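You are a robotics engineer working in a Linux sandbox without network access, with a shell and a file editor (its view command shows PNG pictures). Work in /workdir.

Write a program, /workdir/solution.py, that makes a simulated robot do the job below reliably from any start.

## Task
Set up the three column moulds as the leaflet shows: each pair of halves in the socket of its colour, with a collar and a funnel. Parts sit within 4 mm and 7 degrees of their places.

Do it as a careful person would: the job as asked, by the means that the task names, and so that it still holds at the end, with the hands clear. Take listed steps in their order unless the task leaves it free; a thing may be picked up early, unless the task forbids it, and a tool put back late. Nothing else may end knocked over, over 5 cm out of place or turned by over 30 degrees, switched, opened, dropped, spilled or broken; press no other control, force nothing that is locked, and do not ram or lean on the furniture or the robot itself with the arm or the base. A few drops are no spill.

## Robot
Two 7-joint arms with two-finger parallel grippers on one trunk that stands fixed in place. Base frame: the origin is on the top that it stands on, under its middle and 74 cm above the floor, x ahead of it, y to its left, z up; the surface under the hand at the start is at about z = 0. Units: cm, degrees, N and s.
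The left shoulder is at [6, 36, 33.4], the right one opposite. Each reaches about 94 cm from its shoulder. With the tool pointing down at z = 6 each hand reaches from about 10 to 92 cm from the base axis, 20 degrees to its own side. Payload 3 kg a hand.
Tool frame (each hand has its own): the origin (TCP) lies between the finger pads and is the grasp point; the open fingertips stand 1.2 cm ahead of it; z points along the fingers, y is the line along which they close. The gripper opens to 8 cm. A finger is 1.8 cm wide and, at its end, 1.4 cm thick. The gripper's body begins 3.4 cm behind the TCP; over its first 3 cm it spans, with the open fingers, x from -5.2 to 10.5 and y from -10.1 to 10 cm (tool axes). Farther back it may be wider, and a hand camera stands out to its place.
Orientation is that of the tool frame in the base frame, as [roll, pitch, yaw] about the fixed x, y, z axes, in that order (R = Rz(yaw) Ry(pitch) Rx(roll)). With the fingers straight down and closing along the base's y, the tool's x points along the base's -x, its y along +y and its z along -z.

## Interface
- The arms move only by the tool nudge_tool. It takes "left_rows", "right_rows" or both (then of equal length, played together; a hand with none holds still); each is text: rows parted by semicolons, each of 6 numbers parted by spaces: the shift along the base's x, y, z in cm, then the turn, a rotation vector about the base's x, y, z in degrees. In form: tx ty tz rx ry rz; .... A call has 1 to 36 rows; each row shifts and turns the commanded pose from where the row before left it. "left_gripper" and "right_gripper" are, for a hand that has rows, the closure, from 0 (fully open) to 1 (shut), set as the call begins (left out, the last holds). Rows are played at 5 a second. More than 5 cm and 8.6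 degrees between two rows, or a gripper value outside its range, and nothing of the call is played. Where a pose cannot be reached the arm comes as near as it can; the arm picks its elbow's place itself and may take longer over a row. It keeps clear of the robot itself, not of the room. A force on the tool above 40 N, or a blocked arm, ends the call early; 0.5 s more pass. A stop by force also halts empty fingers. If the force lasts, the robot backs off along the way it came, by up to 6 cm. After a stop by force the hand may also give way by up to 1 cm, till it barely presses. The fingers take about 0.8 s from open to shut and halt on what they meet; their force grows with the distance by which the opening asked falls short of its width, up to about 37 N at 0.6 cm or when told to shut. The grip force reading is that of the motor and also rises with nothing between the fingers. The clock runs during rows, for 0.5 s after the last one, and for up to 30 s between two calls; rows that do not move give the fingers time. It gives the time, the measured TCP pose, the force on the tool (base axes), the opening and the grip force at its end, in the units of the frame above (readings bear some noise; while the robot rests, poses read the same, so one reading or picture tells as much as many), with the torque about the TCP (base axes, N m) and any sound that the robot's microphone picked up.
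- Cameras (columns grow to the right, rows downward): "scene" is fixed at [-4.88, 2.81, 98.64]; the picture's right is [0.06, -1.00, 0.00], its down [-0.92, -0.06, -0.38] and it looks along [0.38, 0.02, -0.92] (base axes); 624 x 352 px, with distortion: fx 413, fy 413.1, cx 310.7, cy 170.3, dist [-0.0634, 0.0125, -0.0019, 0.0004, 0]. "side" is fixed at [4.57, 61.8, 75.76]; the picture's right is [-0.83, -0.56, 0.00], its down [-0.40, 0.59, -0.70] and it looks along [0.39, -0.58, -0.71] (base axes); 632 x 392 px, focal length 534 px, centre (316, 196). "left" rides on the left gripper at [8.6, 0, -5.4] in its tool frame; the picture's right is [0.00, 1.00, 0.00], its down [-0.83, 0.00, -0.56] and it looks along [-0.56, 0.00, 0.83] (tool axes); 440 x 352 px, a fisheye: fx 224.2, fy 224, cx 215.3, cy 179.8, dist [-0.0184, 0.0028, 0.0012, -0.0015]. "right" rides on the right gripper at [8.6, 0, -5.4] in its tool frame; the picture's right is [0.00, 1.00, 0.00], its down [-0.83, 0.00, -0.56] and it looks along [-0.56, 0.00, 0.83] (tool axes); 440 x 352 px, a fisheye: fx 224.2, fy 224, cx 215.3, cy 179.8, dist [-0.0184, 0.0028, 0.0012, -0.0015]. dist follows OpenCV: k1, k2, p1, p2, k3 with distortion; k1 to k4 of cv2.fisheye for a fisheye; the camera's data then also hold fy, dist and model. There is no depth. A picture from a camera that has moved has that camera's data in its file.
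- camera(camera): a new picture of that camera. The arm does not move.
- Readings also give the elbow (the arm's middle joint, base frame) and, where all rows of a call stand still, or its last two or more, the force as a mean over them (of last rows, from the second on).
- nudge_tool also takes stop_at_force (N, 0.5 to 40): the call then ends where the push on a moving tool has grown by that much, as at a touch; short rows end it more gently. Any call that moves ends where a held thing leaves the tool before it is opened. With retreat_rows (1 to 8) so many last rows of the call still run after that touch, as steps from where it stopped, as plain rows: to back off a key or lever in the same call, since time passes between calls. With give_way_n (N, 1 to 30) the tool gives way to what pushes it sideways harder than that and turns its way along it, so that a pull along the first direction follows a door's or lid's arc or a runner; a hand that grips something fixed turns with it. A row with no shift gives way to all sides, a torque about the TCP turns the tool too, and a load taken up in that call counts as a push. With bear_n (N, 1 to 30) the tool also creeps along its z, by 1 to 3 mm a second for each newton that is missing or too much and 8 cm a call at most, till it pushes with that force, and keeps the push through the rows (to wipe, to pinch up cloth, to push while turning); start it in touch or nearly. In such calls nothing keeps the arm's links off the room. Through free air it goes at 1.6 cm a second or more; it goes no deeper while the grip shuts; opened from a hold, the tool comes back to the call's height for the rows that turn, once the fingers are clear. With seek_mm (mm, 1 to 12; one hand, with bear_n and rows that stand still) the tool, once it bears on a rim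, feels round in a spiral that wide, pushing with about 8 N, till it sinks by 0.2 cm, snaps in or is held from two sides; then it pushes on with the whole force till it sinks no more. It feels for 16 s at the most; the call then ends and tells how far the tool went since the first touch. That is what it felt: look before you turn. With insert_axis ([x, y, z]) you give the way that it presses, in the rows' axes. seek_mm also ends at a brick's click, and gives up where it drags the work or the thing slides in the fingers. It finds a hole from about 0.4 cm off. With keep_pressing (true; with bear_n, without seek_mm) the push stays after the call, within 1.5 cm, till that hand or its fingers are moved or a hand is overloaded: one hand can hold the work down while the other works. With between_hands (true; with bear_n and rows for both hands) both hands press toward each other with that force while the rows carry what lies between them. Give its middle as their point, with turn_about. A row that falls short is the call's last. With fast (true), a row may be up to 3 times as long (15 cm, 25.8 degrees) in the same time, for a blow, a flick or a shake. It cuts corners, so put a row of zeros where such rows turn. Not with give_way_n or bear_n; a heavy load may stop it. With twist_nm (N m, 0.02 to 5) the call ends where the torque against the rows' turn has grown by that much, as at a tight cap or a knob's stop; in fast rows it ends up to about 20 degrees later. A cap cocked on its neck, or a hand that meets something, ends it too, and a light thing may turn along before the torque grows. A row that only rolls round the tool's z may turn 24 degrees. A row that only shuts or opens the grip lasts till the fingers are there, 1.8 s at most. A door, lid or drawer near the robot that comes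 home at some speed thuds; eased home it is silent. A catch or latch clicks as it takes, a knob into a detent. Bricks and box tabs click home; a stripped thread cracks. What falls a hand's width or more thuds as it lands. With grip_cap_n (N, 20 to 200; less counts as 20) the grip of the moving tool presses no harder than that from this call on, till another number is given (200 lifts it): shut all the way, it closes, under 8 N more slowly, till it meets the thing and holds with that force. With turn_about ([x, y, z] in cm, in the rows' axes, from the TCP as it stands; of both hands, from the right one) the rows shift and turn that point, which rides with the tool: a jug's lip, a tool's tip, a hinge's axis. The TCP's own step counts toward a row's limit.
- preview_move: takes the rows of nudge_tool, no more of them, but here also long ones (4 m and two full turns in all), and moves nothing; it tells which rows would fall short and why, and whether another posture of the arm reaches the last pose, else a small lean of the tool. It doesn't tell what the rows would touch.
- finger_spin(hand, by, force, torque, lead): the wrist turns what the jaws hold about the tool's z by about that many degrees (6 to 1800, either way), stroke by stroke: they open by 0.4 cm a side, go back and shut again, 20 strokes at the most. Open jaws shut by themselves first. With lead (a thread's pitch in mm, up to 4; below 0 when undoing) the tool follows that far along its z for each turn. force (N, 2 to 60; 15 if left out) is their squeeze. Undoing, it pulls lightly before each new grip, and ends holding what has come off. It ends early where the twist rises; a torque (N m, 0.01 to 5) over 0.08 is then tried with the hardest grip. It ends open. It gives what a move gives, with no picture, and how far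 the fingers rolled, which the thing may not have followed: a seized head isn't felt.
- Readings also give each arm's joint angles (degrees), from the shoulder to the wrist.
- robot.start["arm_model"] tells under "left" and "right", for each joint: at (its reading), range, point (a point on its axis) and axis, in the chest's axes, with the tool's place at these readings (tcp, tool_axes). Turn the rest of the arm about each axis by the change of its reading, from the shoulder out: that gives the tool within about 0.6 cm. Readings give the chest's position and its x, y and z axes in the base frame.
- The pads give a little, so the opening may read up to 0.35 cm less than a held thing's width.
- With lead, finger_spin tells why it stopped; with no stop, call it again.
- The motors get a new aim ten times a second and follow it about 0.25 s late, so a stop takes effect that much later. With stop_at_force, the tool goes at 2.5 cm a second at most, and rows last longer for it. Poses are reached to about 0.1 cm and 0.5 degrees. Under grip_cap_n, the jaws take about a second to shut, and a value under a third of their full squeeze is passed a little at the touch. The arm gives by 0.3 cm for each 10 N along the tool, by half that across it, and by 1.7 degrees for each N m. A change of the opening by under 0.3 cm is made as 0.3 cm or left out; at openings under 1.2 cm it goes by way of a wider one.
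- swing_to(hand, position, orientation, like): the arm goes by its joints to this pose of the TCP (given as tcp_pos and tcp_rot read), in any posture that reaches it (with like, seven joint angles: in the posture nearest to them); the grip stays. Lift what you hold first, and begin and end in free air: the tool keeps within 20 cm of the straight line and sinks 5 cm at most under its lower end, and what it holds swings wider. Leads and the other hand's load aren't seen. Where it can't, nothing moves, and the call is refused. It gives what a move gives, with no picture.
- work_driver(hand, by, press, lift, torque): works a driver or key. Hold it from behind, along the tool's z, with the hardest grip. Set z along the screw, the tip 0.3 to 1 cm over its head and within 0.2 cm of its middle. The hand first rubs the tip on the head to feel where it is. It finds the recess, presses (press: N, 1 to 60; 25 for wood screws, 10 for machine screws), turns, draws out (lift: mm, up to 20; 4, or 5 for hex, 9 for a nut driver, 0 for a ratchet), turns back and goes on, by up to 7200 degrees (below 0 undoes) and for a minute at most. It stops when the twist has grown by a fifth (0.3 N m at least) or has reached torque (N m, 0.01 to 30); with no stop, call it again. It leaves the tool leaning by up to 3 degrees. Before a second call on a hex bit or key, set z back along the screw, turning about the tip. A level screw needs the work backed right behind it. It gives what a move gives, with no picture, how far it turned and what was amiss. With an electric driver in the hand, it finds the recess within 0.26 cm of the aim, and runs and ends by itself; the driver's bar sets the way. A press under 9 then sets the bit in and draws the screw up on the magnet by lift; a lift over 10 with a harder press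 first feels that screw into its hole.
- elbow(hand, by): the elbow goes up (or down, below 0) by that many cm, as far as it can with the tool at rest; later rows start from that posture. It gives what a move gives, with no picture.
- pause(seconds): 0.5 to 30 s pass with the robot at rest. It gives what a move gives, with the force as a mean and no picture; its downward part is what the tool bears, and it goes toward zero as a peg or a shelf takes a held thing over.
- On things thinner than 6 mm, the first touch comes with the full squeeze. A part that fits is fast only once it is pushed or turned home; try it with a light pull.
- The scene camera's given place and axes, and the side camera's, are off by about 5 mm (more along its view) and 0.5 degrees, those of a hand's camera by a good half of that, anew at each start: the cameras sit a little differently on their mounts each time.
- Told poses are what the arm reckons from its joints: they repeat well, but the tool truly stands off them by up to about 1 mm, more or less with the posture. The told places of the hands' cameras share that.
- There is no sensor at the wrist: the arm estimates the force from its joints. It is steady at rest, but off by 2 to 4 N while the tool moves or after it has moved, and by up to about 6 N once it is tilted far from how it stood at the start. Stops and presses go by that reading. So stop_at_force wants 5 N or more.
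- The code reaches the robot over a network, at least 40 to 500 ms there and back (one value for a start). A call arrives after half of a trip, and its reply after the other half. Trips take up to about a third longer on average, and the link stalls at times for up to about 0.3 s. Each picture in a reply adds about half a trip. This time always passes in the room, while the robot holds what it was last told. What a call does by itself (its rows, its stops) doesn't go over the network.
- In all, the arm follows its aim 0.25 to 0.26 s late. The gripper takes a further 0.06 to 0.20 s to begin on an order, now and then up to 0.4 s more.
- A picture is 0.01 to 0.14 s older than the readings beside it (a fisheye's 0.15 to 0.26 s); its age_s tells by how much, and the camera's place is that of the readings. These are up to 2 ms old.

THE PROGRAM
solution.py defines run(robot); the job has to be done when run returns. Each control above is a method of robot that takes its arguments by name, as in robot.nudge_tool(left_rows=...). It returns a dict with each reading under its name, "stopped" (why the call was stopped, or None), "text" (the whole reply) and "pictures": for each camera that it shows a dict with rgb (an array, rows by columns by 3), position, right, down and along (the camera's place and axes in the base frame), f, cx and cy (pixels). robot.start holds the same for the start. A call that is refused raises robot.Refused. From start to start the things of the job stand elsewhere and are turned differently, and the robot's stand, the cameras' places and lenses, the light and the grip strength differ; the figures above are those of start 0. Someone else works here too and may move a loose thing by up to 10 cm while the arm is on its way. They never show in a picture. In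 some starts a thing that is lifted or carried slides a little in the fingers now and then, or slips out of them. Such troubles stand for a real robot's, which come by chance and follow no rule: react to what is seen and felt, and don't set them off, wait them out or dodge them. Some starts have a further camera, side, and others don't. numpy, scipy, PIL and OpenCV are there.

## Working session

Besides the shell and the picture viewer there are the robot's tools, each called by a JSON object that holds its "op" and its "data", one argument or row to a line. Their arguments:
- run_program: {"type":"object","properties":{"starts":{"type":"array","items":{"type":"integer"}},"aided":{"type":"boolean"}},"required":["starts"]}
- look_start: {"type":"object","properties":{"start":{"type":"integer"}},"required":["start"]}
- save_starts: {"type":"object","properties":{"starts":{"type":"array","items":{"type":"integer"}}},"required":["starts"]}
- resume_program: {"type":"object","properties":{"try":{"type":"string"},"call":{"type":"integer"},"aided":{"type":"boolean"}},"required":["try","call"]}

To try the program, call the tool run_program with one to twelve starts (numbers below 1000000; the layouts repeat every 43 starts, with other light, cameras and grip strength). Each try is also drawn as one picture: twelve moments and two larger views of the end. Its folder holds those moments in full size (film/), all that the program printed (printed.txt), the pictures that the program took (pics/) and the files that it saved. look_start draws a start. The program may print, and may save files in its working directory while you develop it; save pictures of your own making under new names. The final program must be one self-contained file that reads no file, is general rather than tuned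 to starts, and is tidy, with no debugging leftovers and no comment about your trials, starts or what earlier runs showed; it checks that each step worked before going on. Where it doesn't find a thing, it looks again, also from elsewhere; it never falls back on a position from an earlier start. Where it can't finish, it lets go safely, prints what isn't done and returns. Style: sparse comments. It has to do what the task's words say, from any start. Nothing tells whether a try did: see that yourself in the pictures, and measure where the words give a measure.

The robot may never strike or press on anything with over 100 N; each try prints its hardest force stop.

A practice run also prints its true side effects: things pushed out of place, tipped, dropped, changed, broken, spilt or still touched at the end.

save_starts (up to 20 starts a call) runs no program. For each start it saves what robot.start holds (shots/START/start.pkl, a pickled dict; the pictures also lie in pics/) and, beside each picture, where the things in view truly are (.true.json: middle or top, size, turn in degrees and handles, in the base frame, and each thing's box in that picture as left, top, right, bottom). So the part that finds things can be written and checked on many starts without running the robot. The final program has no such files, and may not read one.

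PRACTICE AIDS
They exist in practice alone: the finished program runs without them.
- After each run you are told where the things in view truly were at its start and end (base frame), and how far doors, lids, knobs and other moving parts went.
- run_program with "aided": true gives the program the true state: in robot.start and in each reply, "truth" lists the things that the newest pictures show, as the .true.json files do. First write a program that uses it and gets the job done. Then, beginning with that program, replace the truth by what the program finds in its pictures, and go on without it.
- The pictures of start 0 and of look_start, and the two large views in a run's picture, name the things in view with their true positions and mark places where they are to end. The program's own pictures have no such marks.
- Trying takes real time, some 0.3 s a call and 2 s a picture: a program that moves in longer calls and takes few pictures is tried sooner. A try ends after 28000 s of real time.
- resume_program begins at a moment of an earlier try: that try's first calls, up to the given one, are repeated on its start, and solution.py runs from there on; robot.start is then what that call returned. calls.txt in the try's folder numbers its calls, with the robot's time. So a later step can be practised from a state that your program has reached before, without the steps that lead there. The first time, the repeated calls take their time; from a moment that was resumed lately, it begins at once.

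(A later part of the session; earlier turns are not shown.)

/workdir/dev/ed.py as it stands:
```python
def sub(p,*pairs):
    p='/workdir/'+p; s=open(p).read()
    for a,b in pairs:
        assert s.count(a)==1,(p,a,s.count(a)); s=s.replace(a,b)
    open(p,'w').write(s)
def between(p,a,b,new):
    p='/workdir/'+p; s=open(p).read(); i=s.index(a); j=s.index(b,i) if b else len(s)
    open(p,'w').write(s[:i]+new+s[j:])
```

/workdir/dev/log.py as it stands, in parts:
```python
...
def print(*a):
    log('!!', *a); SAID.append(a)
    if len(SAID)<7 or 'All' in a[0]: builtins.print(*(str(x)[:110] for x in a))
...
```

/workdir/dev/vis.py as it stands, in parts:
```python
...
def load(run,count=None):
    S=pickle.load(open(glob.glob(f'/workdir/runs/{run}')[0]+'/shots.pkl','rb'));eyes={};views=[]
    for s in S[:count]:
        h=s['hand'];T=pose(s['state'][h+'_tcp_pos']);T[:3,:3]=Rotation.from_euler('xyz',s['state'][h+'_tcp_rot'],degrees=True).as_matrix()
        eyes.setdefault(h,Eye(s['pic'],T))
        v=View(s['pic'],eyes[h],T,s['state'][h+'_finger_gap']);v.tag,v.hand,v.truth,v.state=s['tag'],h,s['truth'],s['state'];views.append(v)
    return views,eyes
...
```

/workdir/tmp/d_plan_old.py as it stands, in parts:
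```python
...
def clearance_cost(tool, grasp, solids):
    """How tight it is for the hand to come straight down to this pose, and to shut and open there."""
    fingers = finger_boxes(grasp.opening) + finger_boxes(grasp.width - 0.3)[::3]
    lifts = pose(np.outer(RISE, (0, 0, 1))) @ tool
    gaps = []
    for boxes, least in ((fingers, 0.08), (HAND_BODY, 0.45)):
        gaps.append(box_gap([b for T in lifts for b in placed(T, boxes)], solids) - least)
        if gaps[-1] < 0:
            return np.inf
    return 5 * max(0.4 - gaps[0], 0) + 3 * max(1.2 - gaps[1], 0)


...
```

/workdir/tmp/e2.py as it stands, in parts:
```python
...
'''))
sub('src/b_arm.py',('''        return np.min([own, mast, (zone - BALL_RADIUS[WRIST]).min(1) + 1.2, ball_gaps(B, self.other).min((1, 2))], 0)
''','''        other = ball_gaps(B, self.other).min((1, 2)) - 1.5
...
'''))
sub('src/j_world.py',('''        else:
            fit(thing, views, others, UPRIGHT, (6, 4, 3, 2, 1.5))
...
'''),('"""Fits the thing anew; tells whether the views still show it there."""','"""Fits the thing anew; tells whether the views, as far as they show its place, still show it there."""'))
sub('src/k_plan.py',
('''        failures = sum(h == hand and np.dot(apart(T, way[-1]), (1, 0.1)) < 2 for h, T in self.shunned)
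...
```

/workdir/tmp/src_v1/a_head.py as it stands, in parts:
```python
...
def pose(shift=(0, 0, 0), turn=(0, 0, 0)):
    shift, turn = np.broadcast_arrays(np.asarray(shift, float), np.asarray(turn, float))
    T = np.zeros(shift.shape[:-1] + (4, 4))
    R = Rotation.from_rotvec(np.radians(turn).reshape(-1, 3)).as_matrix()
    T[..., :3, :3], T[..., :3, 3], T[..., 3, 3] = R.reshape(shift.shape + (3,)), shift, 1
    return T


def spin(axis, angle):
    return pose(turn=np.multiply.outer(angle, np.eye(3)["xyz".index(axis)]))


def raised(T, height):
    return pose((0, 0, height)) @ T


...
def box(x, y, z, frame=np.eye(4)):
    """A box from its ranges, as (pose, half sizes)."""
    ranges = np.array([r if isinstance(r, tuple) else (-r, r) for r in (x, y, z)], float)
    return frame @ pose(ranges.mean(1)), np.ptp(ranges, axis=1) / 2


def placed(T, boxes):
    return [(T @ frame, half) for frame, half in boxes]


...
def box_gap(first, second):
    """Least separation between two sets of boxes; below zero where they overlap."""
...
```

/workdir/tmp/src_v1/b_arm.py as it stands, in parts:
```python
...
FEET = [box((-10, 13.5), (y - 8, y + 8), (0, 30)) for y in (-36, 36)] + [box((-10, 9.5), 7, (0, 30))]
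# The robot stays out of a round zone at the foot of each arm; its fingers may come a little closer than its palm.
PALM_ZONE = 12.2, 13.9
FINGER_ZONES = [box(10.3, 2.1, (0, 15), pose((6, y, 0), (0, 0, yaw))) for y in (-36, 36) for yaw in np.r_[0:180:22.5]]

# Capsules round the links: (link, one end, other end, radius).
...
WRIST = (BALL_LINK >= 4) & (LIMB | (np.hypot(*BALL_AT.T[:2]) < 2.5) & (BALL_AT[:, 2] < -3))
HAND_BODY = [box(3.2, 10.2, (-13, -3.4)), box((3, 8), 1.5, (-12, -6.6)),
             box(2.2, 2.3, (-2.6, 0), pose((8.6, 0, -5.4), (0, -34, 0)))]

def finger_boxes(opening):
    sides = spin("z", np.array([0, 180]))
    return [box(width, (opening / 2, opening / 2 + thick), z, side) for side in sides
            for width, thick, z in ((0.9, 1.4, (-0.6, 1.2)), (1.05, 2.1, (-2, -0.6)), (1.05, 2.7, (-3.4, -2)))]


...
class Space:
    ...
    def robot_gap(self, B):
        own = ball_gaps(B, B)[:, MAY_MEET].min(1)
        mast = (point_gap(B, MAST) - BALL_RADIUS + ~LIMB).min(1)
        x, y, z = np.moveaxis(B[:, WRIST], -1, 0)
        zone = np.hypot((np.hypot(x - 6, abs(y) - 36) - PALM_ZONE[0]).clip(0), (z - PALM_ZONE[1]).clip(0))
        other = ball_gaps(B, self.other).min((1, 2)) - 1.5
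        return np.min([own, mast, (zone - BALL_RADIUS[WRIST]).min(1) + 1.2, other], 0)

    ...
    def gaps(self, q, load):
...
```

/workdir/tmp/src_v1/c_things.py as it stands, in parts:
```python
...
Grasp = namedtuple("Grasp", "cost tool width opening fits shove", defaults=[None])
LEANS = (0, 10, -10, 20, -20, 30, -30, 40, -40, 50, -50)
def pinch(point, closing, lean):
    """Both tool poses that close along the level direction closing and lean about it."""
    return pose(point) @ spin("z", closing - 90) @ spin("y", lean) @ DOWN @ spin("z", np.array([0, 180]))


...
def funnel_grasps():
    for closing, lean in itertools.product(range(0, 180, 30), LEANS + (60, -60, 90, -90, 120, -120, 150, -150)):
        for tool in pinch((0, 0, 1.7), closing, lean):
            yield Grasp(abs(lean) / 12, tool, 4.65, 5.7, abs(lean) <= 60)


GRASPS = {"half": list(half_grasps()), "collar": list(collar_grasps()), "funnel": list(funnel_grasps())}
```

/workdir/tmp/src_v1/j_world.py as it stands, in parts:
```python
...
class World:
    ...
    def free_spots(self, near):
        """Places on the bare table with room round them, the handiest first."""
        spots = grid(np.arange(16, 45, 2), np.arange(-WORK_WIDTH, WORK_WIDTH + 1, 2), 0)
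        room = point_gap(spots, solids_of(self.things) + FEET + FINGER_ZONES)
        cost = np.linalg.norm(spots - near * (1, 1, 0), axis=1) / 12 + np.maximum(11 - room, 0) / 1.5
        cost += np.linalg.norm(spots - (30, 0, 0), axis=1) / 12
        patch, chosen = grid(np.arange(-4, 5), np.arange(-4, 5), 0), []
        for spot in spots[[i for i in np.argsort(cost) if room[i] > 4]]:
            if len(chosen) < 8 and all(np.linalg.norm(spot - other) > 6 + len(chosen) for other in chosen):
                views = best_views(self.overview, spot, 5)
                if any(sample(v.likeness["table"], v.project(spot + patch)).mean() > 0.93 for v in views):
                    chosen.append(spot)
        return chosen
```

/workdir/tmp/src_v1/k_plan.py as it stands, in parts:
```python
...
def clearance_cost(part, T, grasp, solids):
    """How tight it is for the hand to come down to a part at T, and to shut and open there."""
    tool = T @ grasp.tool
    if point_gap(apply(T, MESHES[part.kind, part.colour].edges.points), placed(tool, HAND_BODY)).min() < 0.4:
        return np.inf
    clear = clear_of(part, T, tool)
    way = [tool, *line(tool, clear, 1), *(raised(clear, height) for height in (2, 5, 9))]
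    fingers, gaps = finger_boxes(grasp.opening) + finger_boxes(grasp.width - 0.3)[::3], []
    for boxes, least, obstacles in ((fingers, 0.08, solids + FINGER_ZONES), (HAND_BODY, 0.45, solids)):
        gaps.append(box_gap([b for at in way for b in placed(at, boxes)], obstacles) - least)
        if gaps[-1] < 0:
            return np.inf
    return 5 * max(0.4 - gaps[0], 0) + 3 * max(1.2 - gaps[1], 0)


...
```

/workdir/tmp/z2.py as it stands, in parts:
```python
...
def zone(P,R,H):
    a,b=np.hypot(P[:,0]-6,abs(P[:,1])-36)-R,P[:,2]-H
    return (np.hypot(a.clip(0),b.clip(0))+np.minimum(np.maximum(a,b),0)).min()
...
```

```bash
cd /workdir; python - <<'E'
import sys; sys.path.insert(0,'dev')
from ed import sub
sub('src/b_arm.py',
("""# The robot stays out of a round zone at the foot of each arm; its fingers may come a little closer than its palm.
PALM_ZONE = 12.2, 13.9
FINGER_ZONES = [box(10.3, 2.1, (0, 15), pose((6, y, 0), (0, 0, yaw))) for y in (-36, 36) for yaw in np.r_[0:180:22.5]]
""","""# The robot stays out of a round zone at the foot of each arm.
ZONE_RADIUS, ZONE_HEIGHT = 10.4, 15.1
FOOT_ZONES = [box(ZONE_RADIUS, 2.1, (0, ZONE_HEIGHT), pose((6, y, 0), (0, 0, yaw)))
              for y in (-36, 36) for yaw in np.r_[0:180:22.5]]
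"""),
("""        zone = np.hypot((np.hypot(x - 6, abs(y) - 36) - PALM_ZONE[0]).clip(0), (z - PALM_ZONE[1]).clip(0))
""","""        zone = np.hypot((np.hypot(x - 6, abs(y) - 36) - ZONE_RADIUS).clip(0), (z - ZONE_HEIGHT).clip(0))
"""),
("""HAND_BODY = [box(3.2, 10.2, (-13, -3.4)), box((3, 8), 1.5, (-12, -6.6)),
""","""HAND_BODY = [box(3.2, 10.2, (-13, -3.4)), box((-5.2, -3), 1.7, (-12, -4.6)), box((3, 8), 1.5, (-12, -6.6)),
"""))
sub('src/j_world.py',("FEET + FINGER_ZONES","FEET + FOOT_ZONES"))
sub('src/k_plan.py',
("""    for boxes, least, obstacles in ((fingers, 0.08, solids + FINGER_ZONES), (HAND_BODY, 0.45, solids)):
        gaps.append(box_gap([b for at in way for b in placed(at, boxes)], obstacles) - least)
""","""    for boxes, least in ((fingers, 0.08), (HAND_BODY, 0.45)):
        gaps.append(box_gap([b for at in way for b in placed(at, boxes)], solids + FOOT_ZONES) - least)
"""))
E
grep -n 'FINGER_ZONES\|PALM_ZONE' src/*.py tmp/p5.py dev/plansim.py; cat > tmp/zchk.py <<'E'
import sys,pickle,itertools; sys.path.insert(0,'/workdir/dev')
exec(open('/workdir/dev/vis.py').read())
Z=[d for r in('038','039') for d in pickle.load(open(f'runs/{r}_start1/zone.pkl','rb'))]
def g(T): return min(box_gap(placed(T,finger_boxes(5.7)),FOOT_ZONES)-.08,box_gap(placed(T,HAND_BODY),FOOT_ZONES)-.45)
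b=np.array([g(raised(d['A'],d['z']-22)) for d in Z if d['z'] and 'body' in d['why'] and d['z']<17 and d['hand']=='left'])
print('gap at true stop (should be <=0):',np.percentile(b,[0,10,50,90,100]))
f=np.array([min(g(raised(d['A'],z-22)) for z in (4,7,10,13)) for d in Z if d['z'] is None])
print('truly free but blocked in model',(f<0).sum(),len(f))
E
python tmp/zchk.py; cat tmp/p5.py
```

```text
gap at true stop (should be <=0): [-2.01 -1.33 -0.55 -0.06  0.16]
truly free but blocked in model 84 355
import sys; sys.path.insert(0,'dev')
from plansim import *
for S in map(int,sys.argv[1:]):
    th=clean(S,np.random.default_rng(S)); job=make(th); say=[]; t=time.time()
    try:
        while job.world.undone() and len(say)<18: carry(job,job.world.undone()[0],say)
    except Setback as e: say.append('!! '+str(e))
    odd=[s for s in say if '[' in s or '!!' in s or 'w1.' in s]
    print(S,len(say),f'{time.time()-t:.0f}s',odd[:4],flush=True)
```

```bash
cd /workdir; for s in 313:'did not shut' 278:'did not stay' 311:'fell short'; do f=runs/036_start${s%%:*}/log.txt; echo "== $s"; grep -B16 -A1 -m1 "${s##*:}" $f | grep -v '^      ' | grep -E 'PICK|follow|feel|grip|!!|held|FAILED' | cut -c1-190|tail -9; done
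```

```text
== 313:did not shut
    follow 2  funnel [27.89 -1.79 13.2 ] yaw -5.7 tilt 0.0 s0.50 yellow ERR [0.09 0.11 0.  ] y0.0 true tilt 0
PICK ('funnel', 'purple') left funnel [ 18.67 -34.95   1.86] yaw -107.4 tilt 61.2 s0.80  w 4.824198299004703 at [-0.99  1.22  0.73] lean 72.0 20.0 56.3s
  grip 5.724198299004703 [19.85, -35.42, 21.21] F[-0.8, 1.3, -0.2] gap 5.75 margin 50  0.1
    follow 1  funnel [ 18.72 -35.03   1.77] yaw -105.7 tilt 61.2 s0.82  ERR [-0.08 -0.03 -0.03] y0.0 true tilt 61
    follow 2  funnel [ 18.71 -35.02   1.75] yaw -108.0 tilt 61.3 s0.79  ERR [-0.09 -0.02 -0.05] y0.0 true tilt 61
  feel [19.94, -35.57, 2.89] F[-0.5, -0.4, 0.7] gap 5.75 margin 35  left [-0.05  0.08  0.03]
  grip 0 [19.98, -35.52, 2.9] F[0.1, -0.9, 0.9] gap 2.96 margin 35 stopped in row 1 (left hand): the held thing left the tool;  0.1
  grip 5.724198299004703 [19.98, -35.51, 2.89] F[0.1, -0.7, 0.7] gap 5.71 margin 35  0.0
!! Setback: the fingers did not shut on the funnel
== 278:did not stay
  feel [13.79, -4.74, 16.92] F[-0.9, -0.3, 0.4] gap 4.58 margin 24  left [-0.   -0.03  0.01]
    held funnel [13.73 -4.81 15.07] yaw 16.3 tilt 0.2 s0.67  grasp [0.08 0.04 1.87] ERR [ 0.03 -0.01 -0.03] y0.0 true tilt 1
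    follow 2  stand [21.87 -2.45  0.01] yaw 16.4 tilt 0.0 s0.92  ERR [ 0.07 -0.05  0.  ] y0.4 true tilt 0
  feel [13.82, -4.79, 15.06] F[0.9, 1.6, 0.1] gap 4.58 margin 24 stopped in row 16 (left hand): the force on the tool changed left [-0.04  0.02 -0.58]
  grip 5.7 [13.81, -4.79, 15.06] F[0.7, 1.6, -0.3] gap 5.67 margin 24  0.0
    follow 2  stand [21.85 -2.45  0.01] yaw 16.4 tilt 0.0 s0.96  ERR [ 0.05 -0.05  0.  ] y0.4 true tilt 0
    follow 2  funnel [13.96 -4.76 13.45] yaw 12.4 tilt 0.5 s0.65  ERR [0.26 0.04 0.25] y0.0 true tilt 0
!! Setback: the funnel did not stay where it was put
== 311:fell short
PICK ('half', 'green') left funnel [ 16.8  -27.21   2.6 ] yaw -2.1 tilt 0.0 s0.65  w 4.65 at [0.  0.  1.7] lean 20.0 20.0 22.9s
  grip 5.7 [16.78, -27.25, 18.42] F[-0.1, 1.1, 0.3] gap 5.7 margin 63  0.0
    follow 1  funnel [ 16.85 -27.38   2.6 ] yaw -2.0 tilt 0.0 s0.54  ERR [-0.05 -0.08 -0.  ] y0.0 true tilt 0
  MOVE FAILED [16.85, -27.39, 9.01] F[1.0, 1.0, 2.8] gap 5.7 margin 60  (array([-0.  ,  0.01, -1.72]), array([ 0.06, -0.08,  0.05])) [ 48.1  39.3  30.6 110.    1.7  31.2 -81.3] time_s: 165.7
!! Setback: the left hand did not get there: it fell short
```

```bash
cd /workdir; nproc; cat dev/plansim.py; export OMP_NUM_THREADS=1 OPENBLAS_NUM_THREADS=1; time (printf '%s\n' 20 10 35 12 32 42 | timeout 560 xargs -P 4 -n 1 python tmp/p5.py)
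```

```text
2
import sys,os; sys.path.insert(0,'/workdir/dev')
from vis import *
def layout(S):
    seen={}
    for f in glob.glob(f'/workdir/shots/{S}/pics/*.true.json'):
        d=json.load(open(f)); d=d if isinstance(d,list) else d.get('things',d)
        for t in d: seen[(t['name'],tuple(np.round(t['centre'],0)))]=t
    th=from_truth(seen.values())
    return th
class FakeBody:
    def __init__(s): s.q={h:PARK for h in HANDS}; s.rng=np.random.default_rng(0)
    def joints(s,h): return s.q[h]
    def swing(s,h,goal,space,load=()):
        if not any(space.route(s.q[h],goal,load,s.rng) for _ in range(3)): raise Setback('no route')
        s.q[h]=goal
def spots(self,near):
    return self._free(near)
def make(things):
    class R: start={}
    job=Job(R); job.body=FakeBody(); job.world.things=things; job.world.missing=lambda:Counter(); return job
import vis
class AllTable:
    likeness={'table':np.ones((4,4),np.float32)}
    def project(s,p): return np.ones((len(p),2))
_bv=vis.best_views
vis.best_views=lambda views,*a:[AllTable()] if not views else _bv(views,*a)
def carry(job,step,say=None):
    t=time.time(); pick=job.choose_pick(*step); w=job.world
    if not isinstance(pick,Pick): raise Setback('push')
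    job.go_over(pick,pick.part.T); job.shunned.pop()
    if pick.grasp.shove is not None:
        pick.part.T=displaced(pick.part.T,pick.grasp.shove); say.append(f'SHOVE {pick.grasp.shove} {time.time()-t:.0f}s'); return
    w.things.remove(pick.part); job.load,job.origin,w.held=pick,pick.part.T,pick.part
    pick.part.T=raised(pick.part.T,job.retreat[2,3]-(pick.part.T@pick.grasp.tool)[2,3])
    goal=job.choose_goal(step); job.go_over(pick,goal.T); goal.seat and job.shunned.pop()
    if say is not None: say.append(f"{pick.hand[0]} {pick.part} w{pick.grasp.width:.1f} c{pick.grasp.cost:.0f} lean{lean_of(job.origin@pick.grasp.tool):.0f}->{goal.seat or np.round(goal.T[:3,3])} {time.time()-t:.0f}s")
    pick.part.T,pick.part.seat=goal.T,goal.seat; w.things.append(pick.part); job.load=w.held=None
    return goal.seat

def clean(S,rng):
    th=layout(S); out=[]
    for t in th:
        if t.kind=='leaflet': t.T=t.T.copy()
        if any(o.kind==t.kind and np.linalg.norm(o.T[:3,3]-t.T[:3,3])<1.2 for o in out): continue
        out.append(t)
    def add(kind,c,yaw): x=Thing(kind,None,pose((*c,0),(0,0,yaw))); x.tilt=0; out.append(x)
    if not any(t.kind=='rack' for t in out):
        P=np.array([t.T[:2,3] for t in out if t.kind=='half' and abs(t.T[2,3]-6.3)<.1]); add('rack',(P.min(0)+P.max(0))/2,90)
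    if not any(t.kind=='tray' for t in out):
        L=[t for t in out if t.kind in('collar','funnel') and t.tilt<1 and abs(t.T[2,3]-(2.4 if t.kind=='collar' else 2.6))<.05]
        yaw=np.median([yaw_of(t.T)%180 for t in L]); R=spin('z',yaw-90)[:2,:2]
        P=np.array([R.T@t.T[:2,3]+(0,-3.6 if t.kind=='collar' else 3.8) for t in L]); add('tray',R@((P[:,0].min()+P[:,0].max())/2,np.median(P[:,1])),yaw)
    if not any(t.kind=='leaflet' for t in out): add('leaflet',(53.5,3),-89)
    for t in out:
        if t.tilt>15 and t.kind=='funnel':
            for k in range(50):
                t.T=pose(t.T[:3,3])@spin('z',rng.uniform(0,360))@spin('x',t.tilt)
                if point_gap(apply(t.T,MESHES['funnel',None].skin),solids_of(o for o in out if o is not t)).min()>.05: break
        if t.tilt>15 and t.kind=='collar':
            T0=t.T; tray=[o for o in out if o.kind=='tray'][0]; d=t.T[:3,3]-tray.T[:3,3]; d=tray.T[:3,:3].T@d
            d=tray.T[:3,:3]@(np.sign(d)*(np.array([1,0,0]) if abs(d[0])-7.5>abs(d[1])-10 else np.array([0,1,0])))
            t.T=displaced(T0,(0,0,0),np.cross((0,0,1),d)*t.tilt)
    return out
12 13 42s ['l funnel w4.7 c12 lean20->[ 28. -12.   2.] 11s']
35 14 63s ['r collar w4.3 c3 lean12->[ 44. -30.   1.] 11s', 'r green half w4.0 c12 lean20->[32. 14.  6.] 19s', 'r yellow half w1.8 c8 lean30->yellow 6s']
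20 13 74s ['l funnel w4.7 c13 lean35->[ 44. -34.   2.] 39s']
32 13 46s ['l funnel w4.7 c20 lean35->[32. 14.  2.] 11s']
42 12 29s ['r yellow half w1.8 c6 lean10->yellow 2s']
10 14 98s ['l funnel w4.6 c12 lean20->[ 44. -28.   2.] 30s', 'r green half w4.0 c12 lean20->[18. 12.  6.] 28s', 'r yellow half w1.8 c8 lean30->yellow 6s']
real	1m39.031s
user	3m8.593s
sys	0m1.703s
```

```bash
cd /workdir; for s in 336 311; do echo == $s; grep -E '^PICK|^GOAL None' runs/036_start$s/log.txt | head -8 | cut -c1-170; done
python - <<'E'
import sys; sys.path.insert(0,'dev')
from ed import sub
sub('src/c_things.py',
("""            yield Grasp(abs(lean) / 12, tool, 4.65, 5.7, abs(lean) <= 60)
""","""            yield Grasp(abs(lean) / 12, tool, 4.65, 5.7, abs(lean) <= 60)
    for closing, lean in itertools.product(range(0, 180, 30), LEANS[3:]):
        shallow = spin("z", closing - 90)[:3, 0] * np.sign(lean) * 0.55
        for tool in pinch(shallow + (0, 0, 1.7), closing, lean):
            yield Grasp(4 + abs(lean) / 12, tool, 4.65, 5.7, True)
"""))
E
export OMP_NUM_THREADS=1 OPENBLAS_NUM_THREADS=1; sed -i "s/odd=\[s for s in say if '\[' in s/odd=[s for s in say if '[' in s or ('funnel' in s and 'lean0' not in s)/" tmp/p5.py;  time (printf '%s\n' 20 10 | timeout 560 xargs -P 2 -n 1 python tmp/p5.py)
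```

```text
== 336
PICK ('half', 'green') right collar [ 33.61 -16.9    1.9 ] yaw 17.4 tilt 21.2 s0.76  w 4.3 at [0.   0.   1.24] lean 10.0 13.0 3.9s
GOAL None [ 44.  -30.    0.8] tilt 0.0 lean 10.0 0.8s
PICK ('half', 'green') right green half [22.53 23.86  6.3 ] yaw -91.1 tilt 0.0 s0.66  w 4.0 at [0.   0.2  5.25] lean 0.0 0.0 3.0s
PICK ('half', 'green') right green half [16.96 31.09  6.29] yaw -89.6 tilt 0.0 s0.60  w 4.000056910907049 at [-0.    1.5   5.79] lean 20.0 20.0 7.8s
GOAL None [32.  14.   5.5] tilt 0.0 lean 21.0 2.2s
PICK ('half', 'green') right green half [32.04 13.95  5.49] yaw 178.6 tilt 0.0 s0.71  w 4.4 at [0.   0.55 3.2 ] lean 0.0 0.0 3.0s
PICK ('half', 'yellow') right yellow half [16.9  23.84  6.29] yaw 90.0 tilt 0.0 s0.65  w 4.0 at [0.   0.2  5.39] lean 10.0 10.0 3.1s
PICK ('half', 'yellow') right yellow half [28.18 31.05  6.3 ] yaw -90.5 tilt 0.0 s0.67  w 4.0 at [0.   0.2  5.25] lean 0.0 0.0 1.0s
== 311
PICK ('half', 'green') left funnel [ 16.8  -27.21   2.6 ] yaw -2.1 tilt 0.0 s0.65  w 4.65 at [0.  0.  1.7] lean 20.0 20.0 22.9s
PICK ('half', 'green') left funnel [ 16.99 -27.24   2.6 ] yaw -2.1 tilt 0.0 s0.57  w 4.65 at [0.  0.  1.7] lean 20.0 20.0 20.8s
GOAL None [ 44.   -28.     2.25] tilt 0.0 lean 20.0 3.2s
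PICK ('half', 'green') right green half [22.49 23.92  6.3 ] yaw -90.0 tilt 0.0 s0.73  w 4.0 at [0.   0.2  5.25] lean 0.0 0.0 6.2s
PICK ('half', 'green') right green half [16.91 31.13  6.3 ] yaw -89.1 tilt 0.0 s0.69  w 4.000047328066603 at [0.   1.5  5.79] lean 20.0 20.0 11.2s
GOAL None [18.  12.   5.5] tilt 0.0 lean 21.0 3.6s
PICK ('half', 'green') right green half [18.12 11.97  5.48] yaw -89.3 tilt 0.0 s0.72  w 4.0 at [0.   0.55 5.39] lean 10.0 10.0 5.7s
PICK ('half', 'yellow') right yellow half [16.94 23.94  6.3 ] yaw 90.3 tilt 0.0 s0.65  w 4.0 at [0.   0.2  5.39] lean 10.0 10.0 4.3s
20 12 19s ['l funnel w4.7 c6 lean30->purple 1s']
10 14 57s ['l funnel w4.6 c12 lean20->[ 44. -28.   2.] 16s', 'r green half w4.0 c12 lean20->[18. 12.  6.] 13s', 'r yellow half w1.8 c8 lean30->yellow 4s']
real	0m57.828s
user	1m16.182s
sys	0m0.624s
```

```bash
cd /workdir; python - <<'E'
import sys; sys.path.insert(0,'dev')
from ed import sub
sub('src/b_arm.py',
("""HAND_BODY = [box(3.2, 10.2, (-13, -3.4)), box((-5.2, -3), 1.7, (-12, -4.6)), box((3, 8), 1.5, (-12, -6.6)),
             box(2.2, 2.3, (-2.6, 0), pose((8.6, 0, -5.4), (0, -34, 0)))]
""","""CAMERA_MOUNT = pose((8.6, 0, -5.4), (0, -34, 0))
HAND_SPINE = [box((-5.2, -1.5), 1.7, (-12, -4.6)), box((1.5, 8), 1.5, (-12, -6.6))]
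HAND_BODY = HAND_SPINE + [box(3.2, 10.2, (-13, -3.4)), box(2.2, 2.3, (-2.6, 0), CAMERA_MOUNT)]
# The slimmer shape of the hand that the robot keeps out of those zones.
HAND_CORE = HAND_SPINE + [box(1.5, 9.6, (-13, -3.55)), box(1.1, 1.3, (-2.6, -0.2), CAMERA_MOUNT)]
"""),
("keeps out of those zones","keeps out of the zones at its feet"))
sub('src/k_plan.py',
("""    for boxes, least in ((fingers, 0.08), (HAND_BODY, 0.45)):
        gaps.append(box_gap([b for at in way for b in placed(at, boxes)], solids + FOOT_ZONES) - least)
""","""    for boxes, least, obstacles in ((fingers, 0.08, solids + FOOT_ZONES), (HAND_BODY, 0.45, solids),
                                    (HAND_CORE, 0.25, FOOT_ZONES)):
        gaps.append(box_gap([b for at in way for b in placed(at, boxes)], obstacles) - least)
"""),
("return 5 * max(0.4 - gaps[0], 0) + 3 * max(1.2 - gaps[1], 0)","return np.maximum((0.4, 1.2, 0.4) - np.array(gaps), 0) @ (5, 3, 5)"))
E
sed -i 's/box_gap(placed(T,HAND_BODY),FOOT_ZONES)-.45/box_gap(placed(T,HAND_CORE),FOOT_ZONES)-.25/' tmp/zchk.py; python tmp/zchk.py
export OMP_NUM_THREADS=1 OPENBLAS_NUM_THREADS=1; (seq 0 42 | xargs -P 2 -n 1 python tmp/p5.py > tmp/p5.out 2>&1 &) ; sleep 560; sort -n tmp/p5.out | cut -c1-220
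```

```text
gap at true stop (should be <=0): [-0.67 -0.39 -0.07  0.07  0.78]
truly free but blocked in model 23 355
0 12 13s []
1 12 11s ['l funnel w4.7 c1 lean10->purple 1s']
2 12 14s ['l funnel w4.7 c1 lean10->purple 1s']
3 12 10s []
4 13 108s ['l funnel w4.6 c10 lean0->[38. 14.  2.] 96s', 'r funnel w4.7 c2 lean34->purple 1s']
5 14 121s ['l collar w0.5 c5 lean0->[ 36. -12.   1.] 4s', 'l funnel w4.6 c12 lean20->[ 34. -12.   2.] 108s', 'r funnel w4.7 c4 lean14->purple 1s']
6 13 30s ['r collar w0.5 c5 lean0->[ 44. -34.   1.] 4s', 'r funnel w4.7 c1 lean10->green 2s']
7 12 14s ['l funnel w4.7 c1 lean10->purple 1s']
8 12 16s []
9 12 19s ['r purple half w1.6 c7 lean10->purple 2s', 'l funnel w4.7 c1 lean10->purple 4s']
10 14 55s ['l funnel w4.7 c6 lean20->[ 44. -28.   2.] 15s', 'r green half w4.0 c12 lean20->[18. 12.  6.] 13s']
11 13 25s ['l collar w0.5 c5 lean0->[28.  6.  1.] 7s']
12 13 22s ['l funnel w4.7 c12 lean20->[ 28. -12.   2.] 6s']
13 12 18s ['l funnel w4.7 c1 lean10->purple 1s']
14 12 22s ['l funnel w4.7 c1 lean10->purple 2s']
15 13 175s ['l funnel w4.7 c1 lean10->green 2s', 'l funnel w4.6 c12 lean20->[ 36. -32.   2.] 153s', 'l funnel w4.7 c4 lean14->purple 1s']
16 12 14s ['l funnel w4.7 c1 lean10->purple 2s']
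17 12 15s ['l funnel w4.7 c1 lean10->green 3s']
18 13 35s ['r collar w0.5 c5 lean0->[34.  4.  1.] 5s', 'r funnel w4.7 c1 lean10->yellow 2s', 'l funnel w4.7 c1 lean10->purple 2s']
19 13 102s ['l funnel w4.7 c18 lean28->[34. 10.  2.] 88s', 'l funnel w4.7 c2 lean34->purple 1s']
20 12 21s ['l funnel w4.7 c6 lean30->purple 1s']
21 13 17s ['l collar w0.5 c5 lean0->[ 36. -12.   1.] 4s', 'l funnel w4.7 c1 lean10->purple 1s']
22 13 63s ['r green half w4.0 c3 lean10->[20.  2.  6.] 13s', 'r funnel w4.7 c1 lean10->yellow 2s']
23 12 15s ['r yellow half w1.6 c7 lean10->yellow 2s', 'l funnel w4.7 c1 lean10->yellow 1s', 'l funnel w4.7 c1 lean10->purple 1s']
24 12 15s ['l funnel w4.7 c1 lean10->purple 1s']
25 12 16s ['l funnel w4.7 c1 lean10->yellow 1s', 'l funnel w4.7 c1 lean10->purple 1s']
26 12 12s ['l funnel w4.7 c2 lean44->purple 1s']
27 12 11s ['l funnel w4.7 c1 lean10->purple 1s']
28 12 16s []
29 12 12s []
30 13 23s ['r collar w0.5 c5 lean0->[32.  4.  1.] 3s', 'r funnel w4.7 c1 lean10->yellow 1s']
31 12 14s []
33 12 11s ['l funnel w4.7 c1 lean10->purple 1s']
```

```bash
cd /workdir && tail -30 tmp/p5.out; ps aux | grep p5 | head; ls src dev; cat dev/build.sh
```

```text
13 12 18s ['l funnel w4.7 c1 lean10->purple 1s']
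14 12 22s ['l funnel w4.7 c1 lean10->purple 2s']
16 12 14s ['l funnel w4.7 c1 lean10->purple 2s']
17 12 15s ['l funnel w4.7 c1 lean10->green 3s']
18 13 35s ['r collar w0.5 c5 lean0->[34.  4.  1.] 5s', 'r funnel w4.7 c1 lean10->yellow 2s', 'l funnel w4.7 c1 lean10->purple 2s']
19 13 102s ['l funnel w4.7 c18 lean28->[34. 10.  2.] 88s', 'l funnel w4.7 c2 lean34->purple 1s']
15 13 175s ['l funnel w4.7 c1 lean10->green 2s', 'l funnel w4.6 c12 lean20->[ 36. -32.   2.] 153s', 'l funnel w4.7 c4 lean14->purple 1s']
21 13 17s ['l collar w0.5 c5 lean0->[ 36. -12.   1.] 4s', 'l funnel w4.7 c1 lean10->purple 1s']
20 12 21s ['l funnel w4.7 c6 lean30->purple 1s']
23 12 15s ['r yellow half w1.6 c7 lean10->yellow 2s', 'l funnel w4.7 c1 lean10->yellow 1s', 'l funnel w4.7 c1 lean10->purple 1s']
24 12 15s ['l funnel w4.7 c1 lean10->purple 1s']
25 12 16s ['l funnel w4.7 c1 lean10->yellow 1s', 'l funnel w4.7 c1 lean10->purple 1s']
22 13 63s ['r green half w4.0 c3 lean10->[20.  2.  6.] 13s', 'r funnel w4.7 c1 lean10->yellow 2s']
26 12 12s ['l funnel w4.7 c2 lean44->purple 1s']
27 12 11s ['l funnel w4.7 c1 lean10->purple 1s']
28 12 16s []
29 12 12s []
31 12 14s []
30 13 23s ['r collar w0.5 c5 lean0->[32.  4.  1.] 3s', 'r funnel w4.7 c1 lean10->yellow 1s']
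33 12 11s ['l funnel w4.7 c1 lean10->purple 1s']
32 12 18s ['r funnel w4.7 c1 lean53->purple 1s']
34 12 19s ['r purple half w1.6 c7 lean10->purple 3s', 'r funnel w4.7 c1 lean10->green 1s', 'l funnel w4.7 c1 lean10->yellow 3s', 'r funnel w4.7 c2 lean41->purple 1s']
36 12 15s ['l funnel w4.7 c1 lean10->purple 1s']
35 14 32s ['r collar w4.3 c3 lean12->[ 44. -30.   1.] 6s', 'r green half w4.0 c12 lean20->[32. 14.  6.] 10s', 'l funnel w4.7 c6 lean20->purple 1s']
37 12 13s ['l funnel w4.7 c1 lean10->purple 1s']
38 12 16s []
39 12 15s ['l funnel w4.7 c1 lean10->purple 2s']
40 12 15s ['l funnel w4.7 c1 lean10->purple 2s']
42 12 17s ['r yellow half w1.8 c6 lean10->yellow 1s', 'l funnel w4.7 c2 lean20->purple 1s']
41 12 25s []
agent    13985  0.0  0.0   4320  2664 ?        S    04:00   0:00 grep p5
dev:
base.py
build.sh
drop.py
e1.py
e2.py
e3.py
ed.py
kin0.py
kin1.py
log.py
meas.py
meas2.py
meas3.py
mont.py
ov.py
ov2.py
plansim.py
resume.py
scanjob.py
show.py
stub0.py
stubjob.py
sum.sh
vis.py
why.sh
zone.py

src:
a_head.py
b_arm.py
c_things.py
e_body.py
f_shapes.py
g_view.py
h_fit.py
i_search.py
j_world.py
k_plan.py
l_job.py
cd /workdir; cat src/*.py > solution.py; [ "$1" = final ] || cat dev/log.py $1 >> solution.py; python -m py_compile solution.py && wc -l solution.py
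```

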